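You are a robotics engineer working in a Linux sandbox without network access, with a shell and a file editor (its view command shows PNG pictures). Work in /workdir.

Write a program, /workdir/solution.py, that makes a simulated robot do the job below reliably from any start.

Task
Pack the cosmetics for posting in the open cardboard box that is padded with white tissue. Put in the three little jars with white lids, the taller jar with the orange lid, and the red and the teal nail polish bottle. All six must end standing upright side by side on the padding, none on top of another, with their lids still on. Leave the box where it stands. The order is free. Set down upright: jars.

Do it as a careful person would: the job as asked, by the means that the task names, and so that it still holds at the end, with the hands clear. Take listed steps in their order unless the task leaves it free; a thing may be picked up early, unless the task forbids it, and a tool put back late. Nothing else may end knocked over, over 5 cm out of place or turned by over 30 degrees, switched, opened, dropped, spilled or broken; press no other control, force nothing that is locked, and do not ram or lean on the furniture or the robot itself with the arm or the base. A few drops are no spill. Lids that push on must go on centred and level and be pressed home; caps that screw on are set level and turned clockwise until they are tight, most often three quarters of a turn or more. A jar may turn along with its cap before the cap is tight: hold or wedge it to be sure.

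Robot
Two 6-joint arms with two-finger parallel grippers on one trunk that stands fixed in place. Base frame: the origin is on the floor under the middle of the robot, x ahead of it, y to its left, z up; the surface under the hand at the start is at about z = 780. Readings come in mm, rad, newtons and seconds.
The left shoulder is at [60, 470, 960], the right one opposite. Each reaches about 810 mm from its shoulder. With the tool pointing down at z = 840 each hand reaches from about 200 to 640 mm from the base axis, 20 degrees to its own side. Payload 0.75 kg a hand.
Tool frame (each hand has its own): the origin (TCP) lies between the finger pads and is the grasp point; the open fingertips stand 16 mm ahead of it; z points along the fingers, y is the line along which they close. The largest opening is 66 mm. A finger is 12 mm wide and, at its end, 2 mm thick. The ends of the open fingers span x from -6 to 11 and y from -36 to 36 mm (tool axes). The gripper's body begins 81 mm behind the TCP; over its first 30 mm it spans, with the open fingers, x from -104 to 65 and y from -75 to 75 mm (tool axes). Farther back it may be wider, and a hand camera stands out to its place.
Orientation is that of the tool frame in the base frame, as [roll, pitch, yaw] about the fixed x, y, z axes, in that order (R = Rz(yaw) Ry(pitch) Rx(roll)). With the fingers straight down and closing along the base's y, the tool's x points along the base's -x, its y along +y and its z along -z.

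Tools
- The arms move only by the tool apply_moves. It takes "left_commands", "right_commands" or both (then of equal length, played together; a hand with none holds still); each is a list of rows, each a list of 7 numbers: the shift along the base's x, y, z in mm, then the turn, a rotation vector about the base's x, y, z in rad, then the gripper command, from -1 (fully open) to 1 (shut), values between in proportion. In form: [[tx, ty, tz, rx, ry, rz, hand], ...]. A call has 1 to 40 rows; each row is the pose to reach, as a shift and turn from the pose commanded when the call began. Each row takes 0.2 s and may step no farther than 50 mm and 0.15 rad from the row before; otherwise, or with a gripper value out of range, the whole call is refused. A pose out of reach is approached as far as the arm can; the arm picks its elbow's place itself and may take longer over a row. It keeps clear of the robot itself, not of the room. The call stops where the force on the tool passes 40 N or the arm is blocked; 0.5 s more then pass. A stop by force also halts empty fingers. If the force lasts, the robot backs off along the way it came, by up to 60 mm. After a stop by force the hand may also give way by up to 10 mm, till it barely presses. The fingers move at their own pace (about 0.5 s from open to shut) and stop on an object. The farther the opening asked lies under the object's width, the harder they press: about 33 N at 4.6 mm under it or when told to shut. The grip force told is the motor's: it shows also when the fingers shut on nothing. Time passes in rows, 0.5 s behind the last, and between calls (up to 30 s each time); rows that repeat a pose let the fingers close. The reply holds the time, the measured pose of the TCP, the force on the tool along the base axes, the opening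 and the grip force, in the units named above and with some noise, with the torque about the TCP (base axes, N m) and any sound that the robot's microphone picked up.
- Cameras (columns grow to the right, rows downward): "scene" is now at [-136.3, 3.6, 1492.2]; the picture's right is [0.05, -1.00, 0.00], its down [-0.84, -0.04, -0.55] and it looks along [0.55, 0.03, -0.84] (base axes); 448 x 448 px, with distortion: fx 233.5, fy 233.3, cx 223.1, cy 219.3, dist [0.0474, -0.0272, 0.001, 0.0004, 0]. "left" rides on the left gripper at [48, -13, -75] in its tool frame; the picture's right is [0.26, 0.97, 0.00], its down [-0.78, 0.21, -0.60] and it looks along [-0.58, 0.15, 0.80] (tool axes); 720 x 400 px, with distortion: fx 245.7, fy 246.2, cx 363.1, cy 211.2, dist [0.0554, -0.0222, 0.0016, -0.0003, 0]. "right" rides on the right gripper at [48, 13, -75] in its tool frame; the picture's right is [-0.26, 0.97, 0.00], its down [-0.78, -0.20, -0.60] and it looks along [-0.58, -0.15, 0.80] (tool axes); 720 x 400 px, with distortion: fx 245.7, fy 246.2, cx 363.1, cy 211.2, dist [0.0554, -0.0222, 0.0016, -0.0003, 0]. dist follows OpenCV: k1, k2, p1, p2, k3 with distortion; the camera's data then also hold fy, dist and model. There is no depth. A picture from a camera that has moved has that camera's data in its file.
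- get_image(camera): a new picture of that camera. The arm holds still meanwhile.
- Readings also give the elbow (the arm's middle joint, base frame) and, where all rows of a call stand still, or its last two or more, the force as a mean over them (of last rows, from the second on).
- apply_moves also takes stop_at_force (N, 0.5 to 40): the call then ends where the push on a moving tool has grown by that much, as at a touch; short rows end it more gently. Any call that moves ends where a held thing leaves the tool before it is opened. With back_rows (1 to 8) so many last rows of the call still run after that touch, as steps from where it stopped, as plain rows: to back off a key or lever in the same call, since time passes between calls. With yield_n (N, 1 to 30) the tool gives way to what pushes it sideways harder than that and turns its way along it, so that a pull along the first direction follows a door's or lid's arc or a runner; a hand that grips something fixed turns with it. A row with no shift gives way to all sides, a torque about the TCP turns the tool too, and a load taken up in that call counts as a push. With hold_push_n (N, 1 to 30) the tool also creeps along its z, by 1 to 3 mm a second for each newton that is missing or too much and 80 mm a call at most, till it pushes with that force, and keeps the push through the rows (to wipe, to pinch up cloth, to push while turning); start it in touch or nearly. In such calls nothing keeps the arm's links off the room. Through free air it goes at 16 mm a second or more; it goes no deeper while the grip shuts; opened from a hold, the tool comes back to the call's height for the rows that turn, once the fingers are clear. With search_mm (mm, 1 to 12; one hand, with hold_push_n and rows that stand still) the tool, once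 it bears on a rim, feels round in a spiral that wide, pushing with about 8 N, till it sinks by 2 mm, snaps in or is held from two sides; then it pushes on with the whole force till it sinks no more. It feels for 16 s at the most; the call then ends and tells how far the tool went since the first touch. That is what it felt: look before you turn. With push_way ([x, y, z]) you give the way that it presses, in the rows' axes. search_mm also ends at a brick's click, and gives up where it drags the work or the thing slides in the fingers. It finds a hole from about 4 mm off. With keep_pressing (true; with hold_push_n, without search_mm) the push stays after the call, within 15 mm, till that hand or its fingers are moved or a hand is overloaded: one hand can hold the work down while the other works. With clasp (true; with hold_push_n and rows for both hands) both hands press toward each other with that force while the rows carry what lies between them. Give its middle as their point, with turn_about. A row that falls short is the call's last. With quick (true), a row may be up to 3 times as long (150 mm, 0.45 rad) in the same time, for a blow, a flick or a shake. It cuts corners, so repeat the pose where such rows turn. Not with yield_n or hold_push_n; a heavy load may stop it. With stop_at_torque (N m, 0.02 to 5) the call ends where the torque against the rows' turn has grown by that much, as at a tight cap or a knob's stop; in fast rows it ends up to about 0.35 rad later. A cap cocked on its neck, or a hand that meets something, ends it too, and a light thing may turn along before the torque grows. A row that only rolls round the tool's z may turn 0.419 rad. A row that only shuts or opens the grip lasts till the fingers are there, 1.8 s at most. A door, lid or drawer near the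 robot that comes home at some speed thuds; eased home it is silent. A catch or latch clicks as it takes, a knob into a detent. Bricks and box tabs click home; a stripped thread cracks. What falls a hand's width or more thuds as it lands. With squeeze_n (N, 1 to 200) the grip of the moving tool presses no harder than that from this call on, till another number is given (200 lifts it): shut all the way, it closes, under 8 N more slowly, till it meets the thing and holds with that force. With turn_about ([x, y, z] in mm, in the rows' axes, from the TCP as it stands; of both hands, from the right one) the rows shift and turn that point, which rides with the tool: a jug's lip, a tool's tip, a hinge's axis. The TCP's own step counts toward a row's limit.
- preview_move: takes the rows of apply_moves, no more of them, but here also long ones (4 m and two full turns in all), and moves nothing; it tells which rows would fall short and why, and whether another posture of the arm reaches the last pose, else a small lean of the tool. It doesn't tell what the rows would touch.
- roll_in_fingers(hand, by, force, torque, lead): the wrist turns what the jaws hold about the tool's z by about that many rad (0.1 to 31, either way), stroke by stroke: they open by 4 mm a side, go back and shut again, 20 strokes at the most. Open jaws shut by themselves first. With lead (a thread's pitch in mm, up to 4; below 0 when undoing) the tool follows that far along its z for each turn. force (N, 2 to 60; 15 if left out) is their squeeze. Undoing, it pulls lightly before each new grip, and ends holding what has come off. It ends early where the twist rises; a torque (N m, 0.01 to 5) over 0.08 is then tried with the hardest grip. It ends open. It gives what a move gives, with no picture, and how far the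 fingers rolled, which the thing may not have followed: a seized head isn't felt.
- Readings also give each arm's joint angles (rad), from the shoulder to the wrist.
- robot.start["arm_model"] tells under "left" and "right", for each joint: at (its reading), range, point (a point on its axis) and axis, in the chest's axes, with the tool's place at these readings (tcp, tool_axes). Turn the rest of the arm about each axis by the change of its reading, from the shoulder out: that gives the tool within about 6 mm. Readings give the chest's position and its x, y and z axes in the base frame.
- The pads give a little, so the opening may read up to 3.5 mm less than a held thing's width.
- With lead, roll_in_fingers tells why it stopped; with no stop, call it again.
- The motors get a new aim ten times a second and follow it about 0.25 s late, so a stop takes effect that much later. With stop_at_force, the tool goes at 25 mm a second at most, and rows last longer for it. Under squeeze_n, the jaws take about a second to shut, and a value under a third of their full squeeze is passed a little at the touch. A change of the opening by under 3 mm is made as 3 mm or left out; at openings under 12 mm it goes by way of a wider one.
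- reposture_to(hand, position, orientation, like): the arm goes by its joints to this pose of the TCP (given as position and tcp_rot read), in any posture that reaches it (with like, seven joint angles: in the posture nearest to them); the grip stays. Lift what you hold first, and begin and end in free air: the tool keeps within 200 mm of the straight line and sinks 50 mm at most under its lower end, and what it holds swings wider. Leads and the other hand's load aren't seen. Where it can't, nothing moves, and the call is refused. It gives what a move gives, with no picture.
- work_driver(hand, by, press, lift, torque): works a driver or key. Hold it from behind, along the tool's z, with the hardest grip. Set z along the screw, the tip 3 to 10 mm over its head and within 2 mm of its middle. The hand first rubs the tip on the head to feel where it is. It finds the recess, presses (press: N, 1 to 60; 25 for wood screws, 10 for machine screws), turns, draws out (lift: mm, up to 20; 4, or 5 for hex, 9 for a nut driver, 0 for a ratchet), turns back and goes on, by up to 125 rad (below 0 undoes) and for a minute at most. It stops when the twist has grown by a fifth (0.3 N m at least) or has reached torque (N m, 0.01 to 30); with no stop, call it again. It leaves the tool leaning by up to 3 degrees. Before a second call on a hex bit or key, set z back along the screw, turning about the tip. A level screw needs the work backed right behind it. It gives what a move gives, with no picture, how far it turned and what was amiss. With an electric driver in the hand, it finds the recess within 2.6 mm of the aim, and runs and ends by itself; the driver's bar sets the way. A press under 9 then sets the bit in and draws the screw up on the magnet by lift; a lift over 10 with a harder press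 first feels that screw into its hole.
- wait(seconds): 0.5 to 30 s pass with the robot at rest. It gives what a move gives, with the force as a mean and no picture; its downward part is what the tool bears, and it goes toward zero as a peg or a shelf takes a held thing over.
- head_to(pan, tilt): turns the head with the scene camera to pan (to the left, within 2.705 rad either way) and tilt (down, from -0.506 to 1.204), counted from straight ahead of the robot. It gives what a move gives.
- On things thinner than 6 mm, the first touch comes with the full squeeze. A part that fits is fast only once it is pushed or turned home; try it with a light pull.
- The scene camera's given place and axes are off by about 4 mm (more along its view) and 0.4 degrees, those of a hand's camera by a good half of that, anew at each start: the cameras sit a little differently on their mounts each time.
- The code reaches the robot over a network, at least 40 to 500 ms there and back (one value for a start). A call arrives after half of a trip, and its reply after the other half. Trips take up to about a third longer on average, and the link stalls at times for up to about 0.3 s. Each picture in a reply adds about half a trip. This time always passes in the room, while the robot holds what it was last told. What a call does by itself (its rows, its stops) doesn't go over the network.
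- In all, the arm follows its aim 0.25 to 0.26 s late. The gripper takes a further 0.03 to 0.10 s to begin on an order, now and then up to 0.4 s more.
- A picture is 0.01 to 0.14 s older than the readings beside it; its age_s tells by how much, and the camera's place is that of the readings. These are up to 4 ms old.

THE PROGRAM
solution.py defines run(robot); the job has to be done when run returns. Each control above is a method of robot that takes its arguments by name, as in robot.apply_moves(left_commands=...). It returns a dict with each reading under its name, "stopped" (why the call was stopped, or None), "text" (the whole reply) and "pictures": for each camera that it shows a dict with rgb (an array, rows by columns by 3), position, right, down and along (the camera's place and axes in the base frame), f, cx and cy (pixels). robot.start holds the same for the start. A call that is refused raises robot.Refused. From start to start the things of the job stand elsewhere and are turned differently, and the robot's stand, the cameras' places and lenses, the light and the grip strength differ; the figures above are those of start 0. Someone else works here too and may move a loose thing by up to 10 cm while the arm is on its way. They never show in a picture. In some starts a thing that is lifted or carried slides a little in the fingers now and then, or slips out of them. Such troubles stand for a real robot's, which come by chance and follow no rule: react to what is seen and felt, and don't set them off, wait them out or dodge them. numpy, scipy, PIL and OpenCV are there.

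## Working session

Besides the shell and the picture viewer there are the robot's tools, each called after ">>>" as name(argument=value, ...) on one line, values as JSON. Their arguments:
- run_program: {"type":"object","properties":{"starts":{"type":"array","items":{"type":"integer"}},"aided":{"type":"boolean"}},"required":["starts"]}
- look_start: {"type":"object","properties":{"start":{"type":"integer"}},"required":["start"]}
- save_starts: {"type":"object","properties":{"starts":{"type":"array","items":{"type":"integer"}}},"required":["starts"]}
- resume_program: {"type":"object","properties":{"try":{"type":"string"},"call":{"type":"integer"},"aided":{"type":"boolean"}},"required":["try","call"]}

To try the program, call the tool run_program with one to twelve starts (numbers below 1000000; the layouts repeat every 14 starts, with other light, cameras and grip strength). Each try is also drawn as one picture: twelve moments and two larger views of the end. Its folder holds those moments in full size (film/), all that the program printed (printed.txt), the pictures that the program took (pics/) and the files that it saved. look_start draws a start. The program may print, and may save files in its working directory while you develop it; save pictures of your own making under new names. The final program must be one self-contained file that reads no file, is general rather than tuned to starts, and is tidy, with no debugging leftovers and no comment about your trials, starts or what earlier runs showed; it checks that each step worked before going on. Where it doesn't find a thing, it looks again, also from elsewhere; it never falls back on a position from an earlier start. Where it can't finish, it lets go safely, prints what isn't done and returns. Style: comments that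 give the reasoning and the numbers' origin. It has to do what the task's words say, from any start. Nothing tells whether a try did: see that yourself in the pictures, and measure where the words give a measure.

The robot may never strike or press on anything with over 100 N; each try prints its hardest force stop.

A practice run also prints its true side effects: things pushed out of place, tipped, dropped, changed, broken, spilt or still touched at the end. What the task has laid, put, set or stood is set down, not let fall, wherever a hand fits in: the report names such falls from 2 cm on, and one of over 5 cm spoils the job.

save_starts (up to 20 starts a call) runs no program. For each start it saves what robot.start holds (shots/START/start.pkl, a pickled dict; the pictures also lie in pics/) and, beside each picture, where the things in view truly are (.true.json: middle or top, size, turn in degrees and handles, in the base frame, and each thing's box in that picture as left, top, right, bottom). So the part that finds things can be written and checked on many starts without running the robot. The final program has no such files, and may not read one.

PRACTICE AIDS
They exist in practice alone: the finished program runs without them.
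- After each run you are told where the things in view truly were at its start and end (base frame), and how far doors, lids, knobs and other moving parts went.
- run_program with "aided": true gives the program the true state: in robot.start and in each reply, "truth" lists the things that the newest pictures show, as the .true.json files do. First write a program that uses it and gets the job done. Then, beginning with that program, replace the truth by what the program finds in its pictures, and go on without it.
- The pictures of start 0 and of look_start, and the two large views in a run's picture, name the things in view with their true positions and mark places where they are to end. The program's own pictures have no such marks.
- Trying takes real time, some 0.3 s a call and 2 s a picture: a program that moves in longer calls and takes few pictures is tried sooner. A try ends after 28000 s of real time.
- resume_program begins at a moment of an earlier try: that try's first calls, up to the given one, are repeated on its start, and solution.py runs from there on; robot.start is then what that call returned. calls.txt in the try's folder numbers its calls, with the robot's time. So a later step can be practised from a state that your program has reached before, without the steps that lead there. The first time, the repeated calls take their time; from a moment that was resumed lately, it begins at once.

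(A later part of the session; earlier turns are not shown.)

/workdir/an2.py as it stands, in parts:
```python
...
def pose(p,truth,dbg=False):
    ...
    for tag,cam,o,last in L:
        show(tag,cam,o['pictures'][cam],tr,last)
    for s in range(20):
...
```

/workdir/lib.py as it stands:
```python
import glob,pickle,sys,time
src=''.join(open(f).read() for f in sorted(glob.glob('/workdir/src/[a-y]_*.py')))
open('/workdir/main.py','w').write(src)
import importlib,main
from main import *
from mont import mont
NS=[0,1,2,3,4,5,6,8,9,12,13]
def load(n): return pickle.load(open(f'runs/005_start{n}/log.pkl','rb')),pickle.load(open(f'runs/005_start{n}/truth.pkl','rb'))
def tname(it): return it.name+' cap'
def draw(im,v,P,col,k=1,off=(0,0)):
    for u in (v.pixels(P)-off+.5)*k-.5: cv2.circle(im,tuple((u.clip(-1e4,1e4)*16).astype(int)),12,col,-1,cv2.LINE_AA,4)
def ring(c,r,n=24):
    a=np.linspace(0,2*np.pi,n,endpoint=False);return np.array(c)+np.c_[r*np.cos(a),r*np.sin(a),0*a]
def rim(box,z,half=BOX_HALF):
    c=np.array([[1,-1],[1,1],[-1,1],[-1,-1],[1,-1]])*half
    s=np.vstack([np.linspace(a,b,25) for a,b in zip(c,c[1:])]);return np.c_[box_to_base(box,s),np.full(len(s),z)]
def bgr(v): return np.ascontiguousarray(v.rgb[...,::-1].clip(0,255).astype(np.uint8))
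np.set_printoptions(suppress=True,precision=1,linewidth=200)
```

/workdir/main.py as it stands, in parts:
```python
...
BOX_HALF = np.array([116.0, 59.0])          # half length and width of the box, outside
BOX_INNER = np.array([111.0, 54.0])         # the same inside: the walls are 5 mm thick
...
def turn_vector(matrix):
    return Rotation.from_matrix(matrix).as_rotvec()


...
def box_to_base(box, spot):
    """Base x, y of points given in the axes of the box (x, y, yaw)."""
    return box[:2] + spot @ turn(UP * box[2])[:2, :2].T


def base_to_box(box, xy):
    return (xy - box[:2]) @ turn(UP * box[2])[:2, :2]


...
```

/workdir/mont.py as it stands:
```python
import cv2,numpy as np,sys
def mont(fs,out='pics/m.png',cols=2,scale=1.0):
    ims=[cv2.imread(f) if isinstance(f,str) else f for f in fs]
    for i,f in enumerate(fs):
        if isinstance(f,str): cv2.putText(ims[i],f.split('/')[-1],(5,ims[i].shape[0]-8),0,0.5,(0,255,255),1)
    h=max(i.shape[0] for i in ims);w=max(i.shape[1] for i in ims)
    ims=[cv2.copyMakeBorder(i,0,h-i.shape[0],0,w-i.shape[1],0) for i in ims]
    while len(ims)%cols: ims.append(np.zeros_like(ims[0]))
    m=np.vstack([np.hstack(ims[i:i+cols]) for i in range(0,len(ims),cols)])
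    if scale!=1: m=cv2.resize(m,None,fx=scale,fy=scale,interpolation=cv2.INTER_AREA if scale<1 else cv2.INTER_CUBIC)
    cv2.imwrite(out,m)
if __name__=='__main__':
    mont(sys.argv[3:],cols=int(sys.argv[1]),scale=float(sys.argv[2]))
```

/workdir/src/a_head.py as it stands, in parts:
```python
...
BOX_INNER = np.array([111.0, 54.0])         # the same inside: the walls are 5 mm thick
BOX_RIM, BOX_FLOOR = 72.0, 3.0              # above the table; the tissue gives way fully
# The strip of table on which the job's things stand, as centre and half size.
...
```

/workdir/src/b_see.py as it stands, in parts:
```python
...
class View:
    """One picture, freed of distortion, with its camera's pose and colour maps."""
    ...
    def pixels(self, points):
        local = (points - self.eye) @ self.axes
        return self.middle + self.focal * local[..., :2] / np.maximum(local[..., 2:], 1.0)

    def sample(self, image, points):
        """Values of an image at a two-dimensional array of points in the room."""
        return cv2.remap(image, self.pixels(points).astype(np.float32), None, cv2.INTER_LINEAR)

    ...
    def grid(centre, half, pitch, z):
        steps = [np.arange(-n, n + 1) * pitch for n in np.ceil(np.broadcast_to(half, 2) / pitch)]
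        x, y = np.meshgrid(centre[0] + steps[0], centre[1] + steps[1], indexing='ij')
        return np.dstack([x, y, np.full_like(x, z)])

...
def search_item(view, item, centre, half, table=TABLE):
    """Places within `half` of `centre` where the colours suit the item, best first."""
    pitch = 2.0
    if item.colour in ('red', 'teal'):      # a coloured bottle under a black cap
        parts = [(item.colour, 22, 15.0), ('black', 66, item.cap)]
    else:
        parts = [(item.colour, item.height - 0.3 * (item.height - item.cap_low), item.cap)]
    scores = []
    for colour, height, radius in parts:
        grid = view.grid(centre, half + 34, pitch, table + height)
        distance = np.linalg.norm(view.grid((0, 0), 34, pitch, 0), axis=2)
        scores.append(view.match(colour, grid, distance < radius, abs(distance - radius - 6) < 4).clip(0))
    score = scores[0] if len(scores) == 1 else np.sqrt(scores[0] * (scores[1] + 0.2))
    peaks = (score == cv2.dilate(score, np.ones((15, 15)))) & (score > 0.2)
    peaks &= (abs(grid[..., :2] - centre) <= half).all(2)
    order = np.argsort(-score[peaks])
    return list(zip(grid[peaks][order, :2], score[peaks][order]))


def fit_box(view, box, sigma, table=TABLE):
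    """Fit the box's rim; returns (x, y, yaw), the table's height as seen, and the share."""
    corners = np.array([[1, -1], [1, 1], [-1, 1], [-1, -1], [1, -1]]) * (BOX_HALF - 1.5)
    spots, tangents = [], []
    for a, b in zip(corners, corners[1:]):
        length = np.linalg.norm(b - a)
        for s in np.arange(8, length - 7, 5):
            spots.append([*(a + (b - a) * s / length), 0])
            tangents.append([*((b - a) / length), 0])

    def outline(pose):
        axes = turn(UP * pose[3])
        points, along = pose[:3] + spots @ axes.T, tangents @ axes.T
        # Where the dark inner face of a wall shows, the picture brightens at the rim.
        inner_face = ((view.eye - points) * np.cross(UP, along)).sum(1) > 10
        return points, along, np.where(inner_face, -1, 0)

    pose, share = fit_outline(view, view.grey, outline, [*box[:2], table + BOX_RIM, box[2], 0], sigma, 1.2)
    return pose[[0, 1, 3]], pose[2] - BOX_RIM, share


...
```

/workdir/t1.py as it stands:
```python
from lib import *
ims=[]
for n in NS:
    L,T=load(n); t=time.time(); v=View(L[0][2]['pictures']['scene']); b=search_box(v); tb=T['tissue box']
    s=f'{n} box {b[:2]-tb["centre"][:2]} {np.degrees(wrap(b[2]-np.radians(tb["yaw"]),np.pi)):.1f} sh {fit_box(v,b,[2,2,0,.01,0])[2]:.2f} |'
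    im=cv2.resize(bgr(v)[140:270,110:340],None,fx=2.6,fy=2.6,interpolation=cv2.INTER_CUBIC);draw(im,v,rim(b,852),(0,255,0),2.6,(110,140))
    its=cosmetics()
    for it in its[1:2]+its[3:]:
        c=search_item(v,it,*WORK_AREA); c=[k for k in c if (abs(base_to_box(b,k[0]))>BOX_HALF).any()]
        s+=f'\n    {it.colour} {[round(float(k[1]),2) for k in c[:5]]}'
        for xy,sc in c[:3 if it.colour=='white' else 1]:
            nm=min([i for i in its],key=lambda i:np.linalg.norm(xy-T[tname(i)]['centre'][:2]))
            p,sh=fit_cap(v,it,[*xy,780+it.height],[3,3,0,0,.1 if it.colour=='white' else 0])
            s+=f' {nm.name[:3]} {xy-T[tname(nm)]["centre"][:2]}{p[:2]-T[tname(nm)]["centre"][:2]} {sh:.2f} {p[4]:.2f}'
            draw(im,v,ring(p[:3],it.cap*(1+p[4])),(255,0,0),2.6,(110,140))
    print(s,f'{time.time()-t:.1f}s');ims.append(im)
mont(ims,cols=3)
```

View /workdir/pics/m.png

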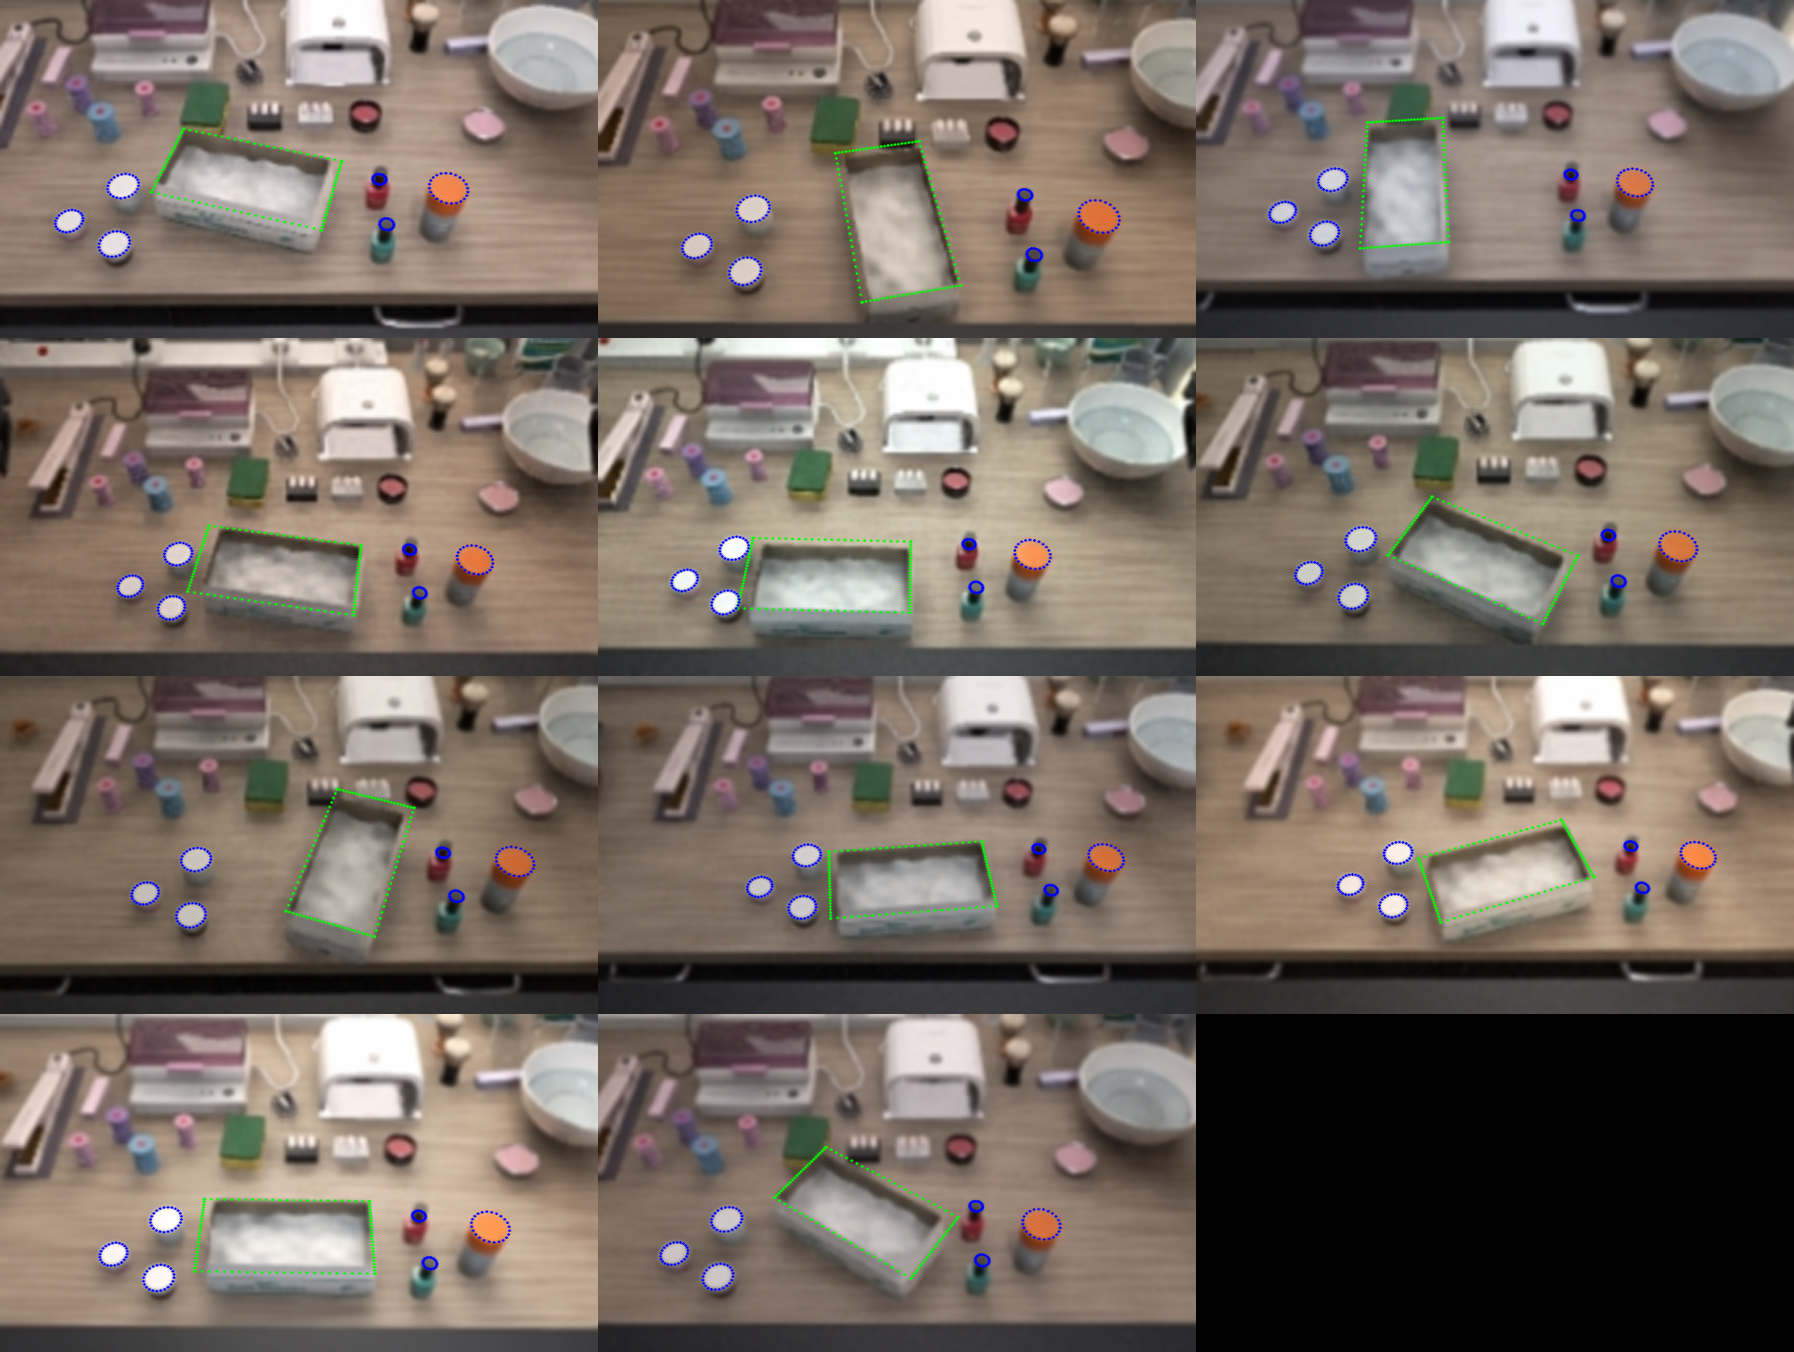

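```bash
cd /workdir && cat > t2.py <<'E'
from lib import *
import an2
ims=[]
for n in NS:
    L,T=load(n);tb=T['tissue box'];b=np.r_[tb['centre'][:2],np.radians(tb['yaw'])]
    for tag,cam,o,last in L:
        if cam!='left' or not tag.startswith('box'): continue
        r=an2.pose(o['pictures'][cam],T.values())
        if r is None or r[3]<2 or r[4]>.5: continue
        v=View(o['pictures'][cam]);v.axes,v.eye=r[:2]
        g=View.grid((0,0),(135,80),.5,852);g[...,:2]=box_to_base(b,g[...,:2])
        im=v.sample(bgr(v),g).transpose(1,0,2)[::-1].copy()
        for h,c in((BOX_HALF,(0,255,0)),(BOX_INNER,(0,0,255))): cv2.rectangle(im,(int(270-2*h[0]),int(160-2*h[1])),(int(270+2*h[0]),int(160+2*h[1])),c,1)
        e=base_to_box(b,v.eye[:2]);cv2.circle(im,(int(270+2*e[0]),int(160-2*e[1])),4,(255,0,0),-1)
        cv2.putText(im,f'{n} {tag} n{r[3]} z{v.eye[2]:.0f}',(5,15),0,.5,(0,255,255),1);ims.append(im)
print(len(ims));mont(ims[:12],cols=3)
E
python t2.py
```

```text
7
```

View /workdir/pics/m.png

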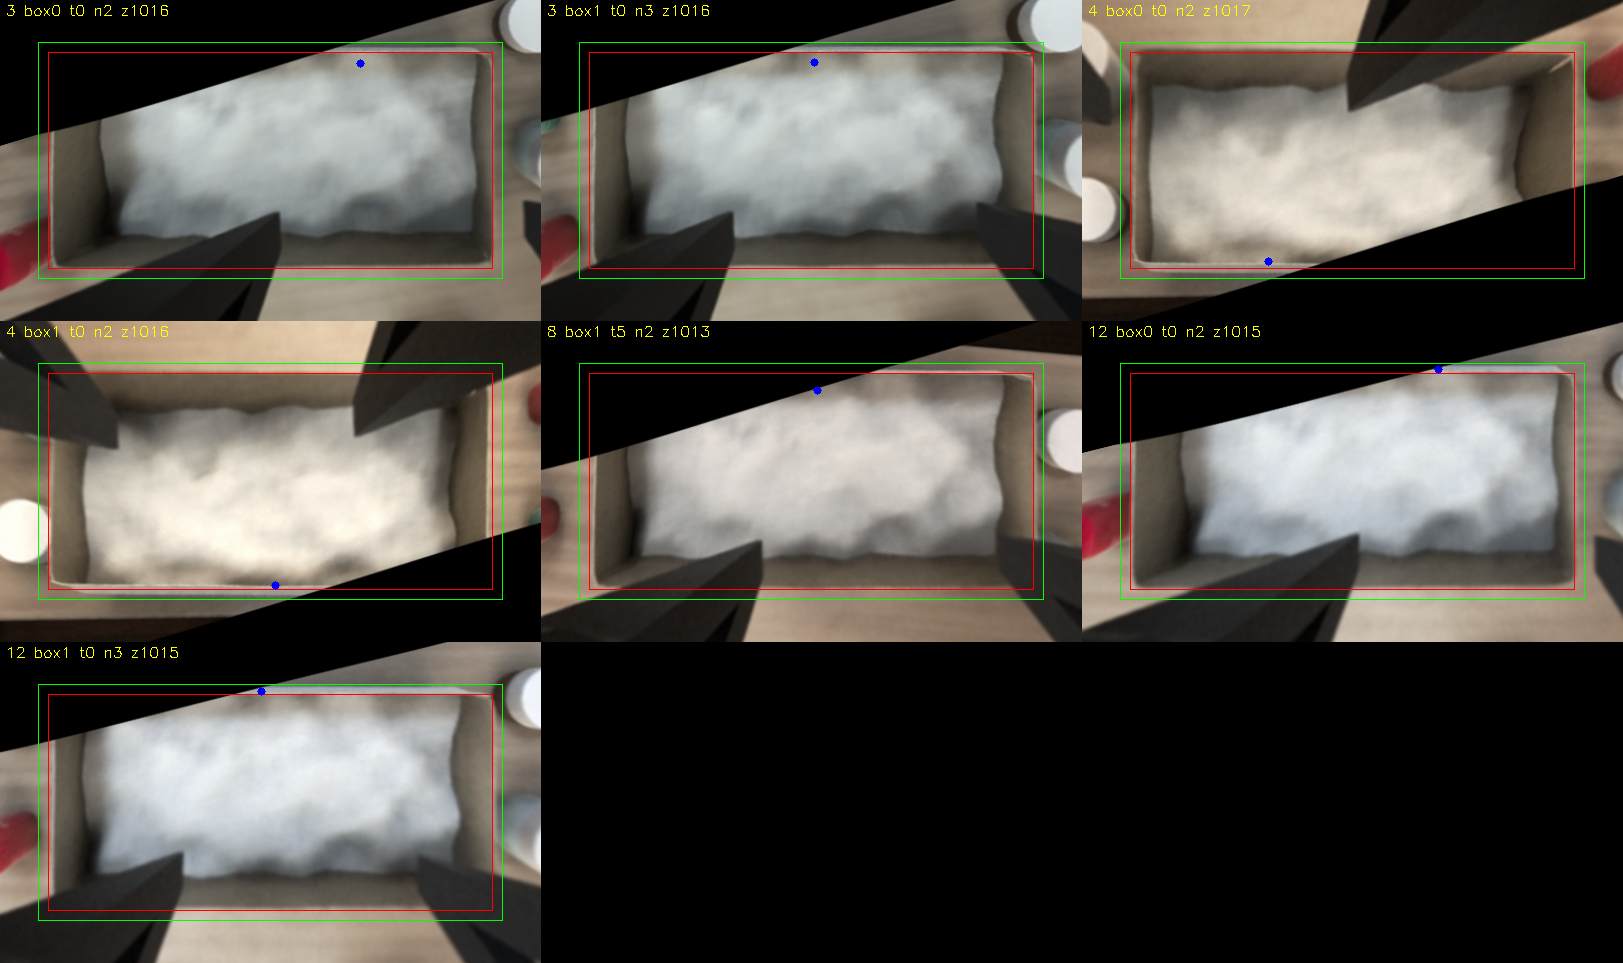

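```bash
cd /workdir && python - <<'E'
import re
s=open('src/a_head.py').read()
s=s.replace("BOX_RIM, BOX_FLOOR = 72.0, 3.0 ","BOX_RIM, BOX_FLOOR = 71.0, 3.0 ")
open('src/a_head.py','w').write(s)
s=open('src/b_see.py').read()
s=s.replace("* (BOX_HALF - 1.5)","* (BOX_INNER - 0.5)")
s=s.replace("parts = [(item.colour, 22, 15.0), ('black', 66, item.cap)]","parts = [(item.colour, 20, 15.0), ('black', 56, item.cap)]")
s=s.replace("item.height - 0.3 * (item.height - item.cap_low), item.cap)]","(item.height + item.cap_low) / 2, item.cap)]")
s=s.replace("    return pose[[0, 1, 3]], pose[2] - BOX_RIM, share","    global DBG; DBG=pose\n    return pose[[0, 1, 3]], pose[2] - BOX_RIM, share")
open('src/b_see.py','w').write(s)
E
sed -i 's/rim(b,852)/rim(b,851,BOX_INNER)/; s/sh {fit_box(v,b,\[2,2,0,.01,0\])\[2\]:.2f} |/sh {fit_box(v,b,[2,2,0,.01,0.02])[2]:.2f} scale {main.DBG[4]:.3f}|/; s/s+=f.\\n    {it.colour} {\[round(float(k\[1\]),2) for k in c\[:5\]\]}./s+=" |"/; s/ {nm.name\[:3\]} {xy-T\[tname(nm)\]\["centre"\]\[:2\]}/ {nm.name[:3]}/' t1.py && python t1.py
```

```text
0 box [-10.    0.9] 0.8 sh 0.94 scale -0.099| | bro[-13.2   0.1] 1.00 0.01 lip[-16.4  -1.8] 1.00 -0.08 eye[-6.   4.3] 1.00 0.09 | red[-11.7   2.9] 1.00 -0.00 | tea[-10.3   2.7] 1.00 -0.00 | nig[-11.4   3.1] 1.00 -0.00 0.5s
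1 box [-0.8 -2.9] -0.3 sh 0.93 scale -0.022| | bro[-2.2 -0.4] 1.00 0.01 lip[-4.  -1.5] 1.00 -0.05 eye[6.2 2.4] 1.00 0.11 | red[-1.4 -2.9] 1.00 -0.00 | tea[-3.1 -2.7] 1.00 -0.00 | nig[-3.2 -2.9] 1.00 -0.00 0.5s
2 box [ 4.5 -3.9] 3.1 sh 0.61 scale -0.014| | bro[0.9 0.5] 1.00 0.03 lip[-1.6 -1.2] 1.00 -0.04 eye[9.9 4.6] 1.00 0.11 | red[ 2.9 -1. ] 1.00 -0.00 | tea[ 3.2 -0.6] 0.98 -0.00 | nig[ 1.9 -0.5] 0.94 -0.00 0.5s
3 box [-12.2  -0. ] 0.6 sh 0.99 scale -0.125| | bro[-13.4  -8.9] 1.00 -0.03 lip[-16.5 -12.2] 1.00 -0.07 eye[-7.8 -6.4] 1.00 0.08 | red[-14.  -3.] 1.00 -0.00 | tea[-12.6  -3.1] 1.00 -0.00 | nig[-13.6  -0.7] 1.00 -0.00 0.4s
4 box [0.  4.8] -0.6 sh 0.94 scale -0.081| | bro[-2.6  2. ] 1.00 -0.01 lip[-5.1 -0.6] 1.00 -0.06 eye[3.4 5.6] 1.00 0.10 | red[-4.1  5.3] 0.98 -0.00 | tea[-3.1  4.7] 0.88 -0.00 | nig[-4.8  6.3] 1.00 -0.00 0.4s
5 box [13.3  0.2] -0.2 sh 0.97 scale -0.024| | bro[11.3  2.1] 1.00 0.01 lip[9.5 1. ] 1.00 -0.05 eye[19.9  4.9] 1.00 0.12 | red[11.8  0.3] 1.00 -0.00 | tea[9.8 0.8] 1.00 -0.00 | nig[9.3 0.7] 1.00 -0.00 0.5s
6 box [2.  7.3] 0.5 sh 0.80 scale -0.099| | bro[-5.3  3.5] 1.00 -0.01 lip[-8.9  1.7] 1.00 -0.06 eye[1.7 6.1] 1.00 0.09 | red[-3.8  8.6] 1.00 -0.00 | tea[-2.2  7.9] 1.00 -0.00 | nig[-3.4 10. ] 1.00 -0.00 0.5s
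8 box [ 4.  -3.5] 0.0 sh 0.86 scale -0.050| | bro[ 2.5 -5.4] 1.00 0.02 lip[-0.3 -6.9] 1.00 -0.06 eye[10.9 -3.1] 1.00 0.10 | red[ 3.9 -5.4] 1.00 -0.00 | tea[ 4.1 -5.8] 1.00 -0.00 | nig[ 3.8 -5.2] 1.00 -0.00 0.5s
9 box [8.2 7.9] 0.4 sh 0.98 scale -0.007| | bro[5.2 7.6] 1.00 0.04 lip[3.3 7.4] 1.00 -0.04 eye[15.9 10.8] 1.00 0.12 | red[8.5 4.6] 0.83 -0.00 | tea[8.9 4.1] 1.00 -0.00 | nig[9.2 3.2] 1.00 -0.00 0.5s
12 box [ 4.5 -1.4] -0.2 sh 0.90 scale -0.043| | bro[ 4.4 -3.7] 1.00 0.03 lip[ 2.6 -5. ] 1.00 -0.05 eye[12.5 -0.6] 1.00 0.12 | red[ 4.  -5.3] 1.00 -0.00 | tea[ 2.7 -4.8] 1.00 -0.00 | nig[ 2.6 -4.6] 1.00 -0.00 0.4s
13 box [6.8 3.6] 0.9 sh 0.86 scale -0.108| | bro[2.9 0.1] 1.00 0.02 lip[ 0.5 -1.6] 1.00 -0.06 eye[10.   4.4] 1.00 0.11 | red[4.3 3.4] 1.00 -0.00 | tea[3.8 3.2] 0.98 -0.00 | nig[4.  4.3] 0.96 -0.00 0.4s
```

```bash
cd /workdir && sed -i '/global DBG/d' src/b_see.py && cat > t3.py <<'E'
from lib import *
acc=[];M=[]
for n in range(20):
    st=pickle.load(open(f'shots/{n}/start.pkl','rb'))
    for cam,sg in(('left',1),('right',-1)):
        v=View(st['pictures'][cam]);R=Rotation.from_euler('xyz',st[cam+'_tcp_rot']).as_matrix()
        v.axes,v.eye=R.T@v.axes,R.T@(v.eye-st[cam+'_position'])
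        M.append(np.r_[v.eye*[1,sg,1],v.focal,v.middle,st[cam+'_gripper_width']])
        if n==0 and sg==1: ref=v
        u,w=np.meshgrid(np.arange(720.),np.arange(400.));d=np.dstack([(u-ref.middle[0])/ref.focal[0],(w-ref.middle[1])/ref.focal[1],u*0+1])@ref.axes.T
        acc.append(v.sample(v.rgb.max(2),v.eye+100*d*[1,sg,1]))
M=np.array(M);print(M.mean(0),M.std(0));print(ref.axes.round(3).tolist(),ref.eye)
med=np.median(acc,0);pickle.dump((med,ref),open('pics/fing.pkl','wb'))
im=cv2.resize(cv2.cvtColor((med*1.6).clip(0,255).astype(np.uint8),cv2.COLOR_GRAY2BGR),None,fx=2,fy=2,interpolation=cv2.INTER_CUBIC)
for s in(-1,1):
    h=np.arange(0,71,5.)
    for x,y,c in((9+.3*h,33+np.minimum(2+.43*h,27),(0,255,0)),(-2-.47*h,33+0*h,(0,0,255)),(9+.3*h,33+0*h,(255,0,0))): draw(im,ref,np.c_[x,s*y,16-h],c,2)
cv2.imwrite('pics/m.png',im)
E
python t3.py
```

```text
[ 47.7 -12.1 -74.9 245.7 246.2 363.1 211.2  66. ] [0.2 0.2 0.8 0.  0.  0.  0.  0.1]
[[0.255, -0.777, -0.576], [0.967, 0.203, 0.155], [-0.003, -0.596, 0.803]] [ 47.4 -12.  -74.2]
```

View /workdir/pics/m.png

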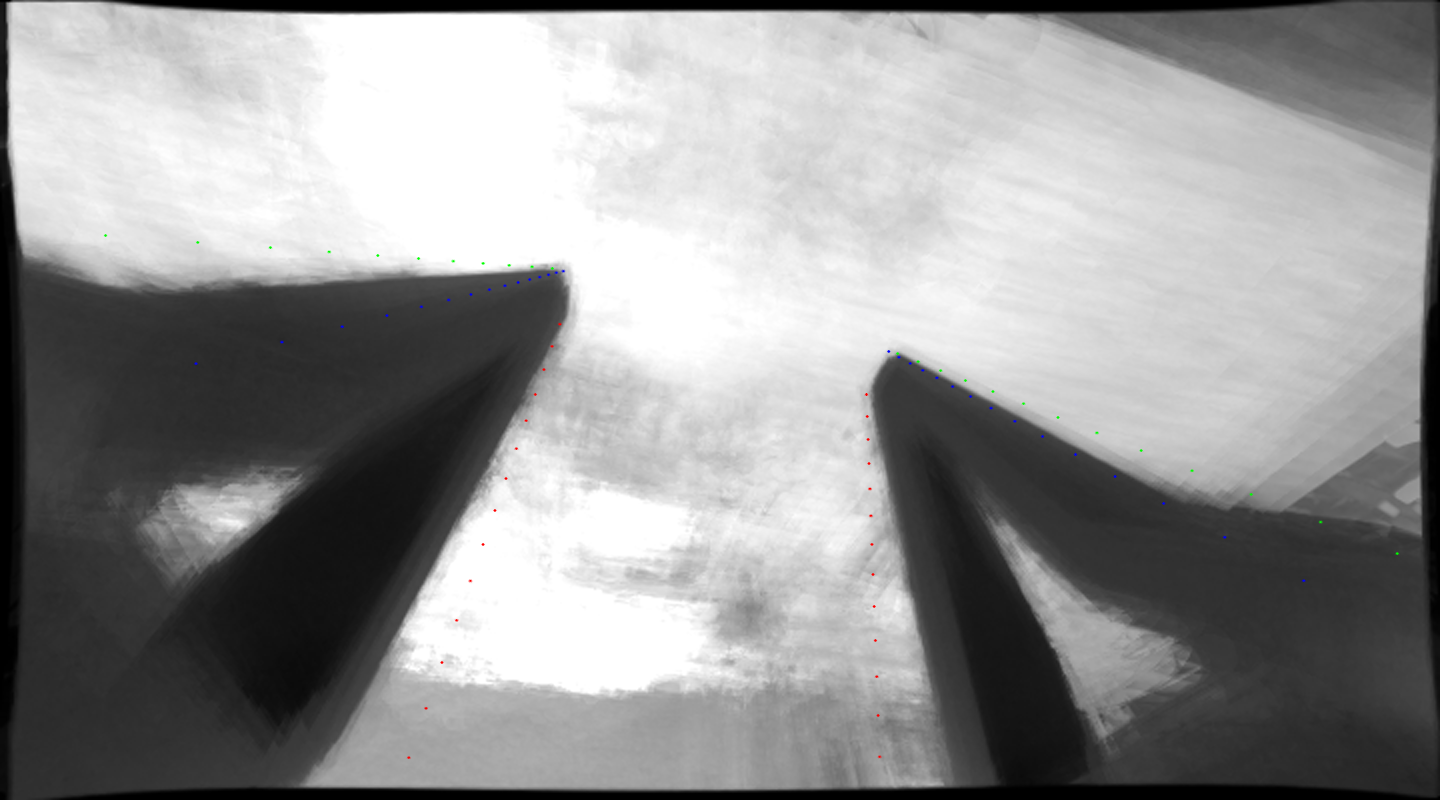

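```bash
cd /workdir && cat > t4.py <<'E'
from lib import *
med,ref=pickle.load(open('pics/fing.pkl','rb'))
def pts(x,s,w=66):
    A=np.array([x[0],s*(w/2+x[1]),x[2]]);B=np.array([x[3],s*(w/2+x[4]),x[5]])
    return A,B,A+[x[6],s*x[7],-45],B+[x[8],s*x[9],-45]
obs={-1:np.array([(568,270),(568,315),(150,292),(300,785)]),1:np.array([(897,352),(873,390),(1190,505),(952,785)])}
def res(x):
    o=[]
    for s in(-1,1):
        u=ref.pixels(np.array(pts(x,s)));q=(obs[s]+.5)/2-.5
        o+=list((u[:2]-q[:2]).ravel())
        for a,b in((0,2),(1,3)):
            d=q[b]-q[a];n=np.array([-d[1],d[0]])/np.linalg.norm(d);o.append((u[b]-q[a])@n)
    return np.r_[o,(x[2]-16)*.5,(x[5]-16)*.5]
r=least_squares(res,[9,0,16,-2,0,16,13,19,-21,0]);print(r.x,r.fun)
E
python t4.py
```

```text
[ 11.4  -1.5  11.    2.1  -1.9  11.9   9.2  20.1 -18.8   6.3] [-1.5 -0.3 -1.5  0.5 -0.  -0.  -1.7 -0.7 -1.3 -1.4 -0.   0.  -2.5 -2. ]
```

```bash
cd /workdir && sed -i 's/^def pts/ref.eye=np.array([47.7,-12.5,-75.])\ndef pts/; s/(x\[2\]-16)\*.5,(x\[5\]-16)\*.5/(x[2]-16)*5,(x[5]-16)*5/' t4.py && python t4.py && python - <<'E'
from lib import *
for n in (0,1,2,3):
  L,T=load(n)
  for tag,cam,o,last in L[1:4]+L[8:10]:
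    v=View(o['pictures'][cam]);R=Rotation.from_euler('xyz',last[cam+'_tcp_rot']).as_matrix()
    print(n,cam,R.T@(v.eye-last[cam+'_position']),np.degrees(turn_vector(R.T@v.axes)).round(2),end=' ')
  print()
E
```

```text
[  9.3   0.5  15.9  -0.2  -0.2  16.    9.7  18.4 -17.6   5.7] [-2.  -0.5 -1.7  0.4  0.   0.  -2.4 -0.9 -1.7 -1.5 -0.  -0.  -0.3 -0.2]
0 left [ 47.6 -12.3 -74.3] [-31.3 -23.9  72.6] 0 left [ 47.6 -12.1 -74.3] [-31.3 -23.9  72.5] 0 left [ 47.9 -11.7 -73.9] [-31.2 -23.9  72.6] 0 right [ 47.7  12.2 -75.7] [-25.8 -33.3 100.9] 0 right [ 47.7  12.2 -75.7] [-25.8 -33.3 100.9] 
1 left [ 47.5 -12.3 -74. ] [-31.2 -24.   72.5] 1 left [ 47.4 -12.3 -73.7] [-31.1 -24.   72.5] 1 left [ 47.4 -12.3 -74.1] [-31.1 -24.   72.5] 1 right [ 47.6  12.2 -75.5] [-25.6 -33.4 100.8] 1 right [ 47.6  12.2 -75.5] [-25.6 -33.3 100.8] 
2 left [ 47.6 -12.2 -74.1] [-31.1 -24.   72.5] 2 left [ 47.5 -12.1 -74.2] [-31.1 -23.9  72.5] 2 left [ 47.4 -12.1 -74.3] [-31.1 -23.9  72.5] 2 right [ 47.9  12.3 -75.6] [-25.6 -33.4 100.9] 2 right [ 47.7  12.3 -75.6] [-25.6 -33.4 100.9] 
3 left [ 47.8 -12.1 -73.9] [-31.2 -23.9  72.4] 3 left [ 47.4 -12.1 -74.2] [-31.1 -23.9  72.3] 3 left [ 47.7 -12.2 -74.4] [-31.2 -23.9  72.4] 3 right [ 47.9  12.4 -75.6] [-25.8 -33.3 100.7] 3 right [ 48.1  12.7 -75.6] [-25.6 -33.4 100.7] 
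```

```bash
cd /workdir && python fr.py | head -12; python - <<'E'
import pickle
st=pickle.load(open('shots/0/start.pkl','rb'));print(st.keys());print(st['arm_model']['left'])
E
```

```text
0 l   3.4  -7.5 s6.0 |  17.1 -12.8 s6.1 |  -1.0 -13.2 s16.5 |   nan   nan snan |   4.4  -9.7 s13.4 |   1.4  -0.9 s2.4
0 r   0.3  -4.6 s4.3 |  21.9 -15.9 s4.3 |   4.6 -18.4 s12.1 |  -0.6   5.3 s12.8 |  -4.0 -15.2 s11.6 |   3.2  -1.8 s4.0
1 l   7.2  -2.3 s4.0 |  19.2 -12.9 s7.9 |   7.7 -13.4 s6.6 |   nan   nan snan |  -2.7 -14.4 s5.6 |   2.2  -1.1 s4.6
1 r   8.9   2.4 s1.7 |  19.5 -14.5 s4.2 |   8.1 -16.9 s8.5 |  -1.5   5.1 s14.2 |  -1.3 -13.0 s6.4 |   3.4   1.5 s2.6
12 l   5.4  -2.0 s1.9 |  23.9 -11.5 s6.1 |  -0.8 -20.5 s11.0 |   nan   nan snan |   2.3  -8.8 s11.8 |   2.9   2.2 s3.7
12 r   8.8   1.0 s3.8 |  20.0 -14.8 s7.6 |   7.0 -15.1 s7.9 |  -2.8   3.9 s12.9 |  -1.4 -12.4 s6.5 |   5.5   0.6 s7.0
13 l   5.2  -4.0 s2.9 |  19.4 -11.0 s4.5 |  -0.1 -15.7 s9.8 |   nan   nan snan |   3.3 -11.1 s7.5 |   2.6  -3.7 s2.5
13 r   8.1   2.0 s4.9 |  21.9 -13.8 s6.8 |   2.8 -13.6 s12.3 |  -0.4  11.2 s17.2 |  -3.4 -13.1 s6.8 |   2.8   2.9 s1.9
2 l   8.7  -0.9 s3.7 |  16.4 -12.8 s6.8 |  -4.0 -24.5 s8.4 |   nan   nan snan |   8.0  -2.4 s4.8 |   5.8   2.1 s6.0
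2 r   2.9   5.3 s5.4 |  15.3 -19.6 s9.9 |   9.9  -1.2 s13.0 |  -3.0   6.4 s15.2 | -13.4 -25.1 s10.5 |   2.7   4.9 s3.9
3 l   5.3  -0.8 s3.5 |  23.5 -14.7 s3.8 |   1.7 -15.1 s13.0 |   nan   nan snan |   4.8  -8.9 s11.6 |   6.8   3.8 s4.8
3 r   6.5  -4.4 s4.9 |  18.7 -17.2 s6.9 |  16.5  -3.0 s11.2 |  -1.5   5.0 s14.2 |  -7.2 -20.5 s6.1 |   4.3   2.1 s0.8
dict_keys(['stopped', 'text', 'clock', 'left_position', 'left_tcp_rot', 'left_contact_force', 'left_ft_torque', 'left_gripper_width', 'left_gripper_force', 'left_joint angles', 'left_elbow', 'right_position', 'right_tcp_rot', 'right_contact_force', 'right_ft_torque', 'right_gripper_width', 'right_gripper_force', 'right_joint angles', 'right_elbow', 'chest position', 'chest axes', 'head pan, tilt', 'pictures', 'arm_model'])
{'at': [0.69743, 0.0925, 0.0, 1.47288, 0.00262, 1.58877, 0.69569], 'range': [[-3.05433, 3.05433], [-1.81514, 1.22173], [0.0, 0.0], [0.03491, 3.10669], [-3.05433, 3.05433], [-1.8326, 2.19911], [-3.05433, 3.05433]], 'point': [[60.0, 470.0, -48.1], [60.0, 470.0, 0.0], [60.0, 470.0, 0.0], [126.7, 414.1, 293.2], [280.0, 285.7, 294.3], [356.7, 221.5, 294.8], [355.5, 222.1, 190.1]], 'axis': [[0.0, 0.0, -1.0], [0.6422, 0.7665, 0.0], [0.0, 0.0, 0.0], [0.6422, 0.7665, 0.0], [-0.7665, 0.6422, -0.0053], [0.6422, 0.7665, -0.0027], [0.0114, -0.0061, 0.9999]], 'slides': [False, False, False, False, False, False, False], 'tcp': [354.4, 222.7, 95.1], 'tool_axes': [[-0.9999, 0.0009, 0.0106], [0.0009, 1.0, 0.0061], [-0.0106, 0.0061, -0.9999]]}
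numpy/_core/_methods.py:222: RuntimeWarning: Degrees of freedom <= 0 for slice
  ret = _var(a, axis=axis, dtype=dtype, out=out, ddof=ddof,
numpy/_core/_methods.py:180: RuntimeWarning: invalid value encountered in divide
  arrmean = um.true_divide(arrmean, div, out=arrmean,
numpy/_core/_methods.py:214: RuntimeWarning: invalid value encountered in scalar divide
  ret = ret.dtype.type(ret / rcount)
```

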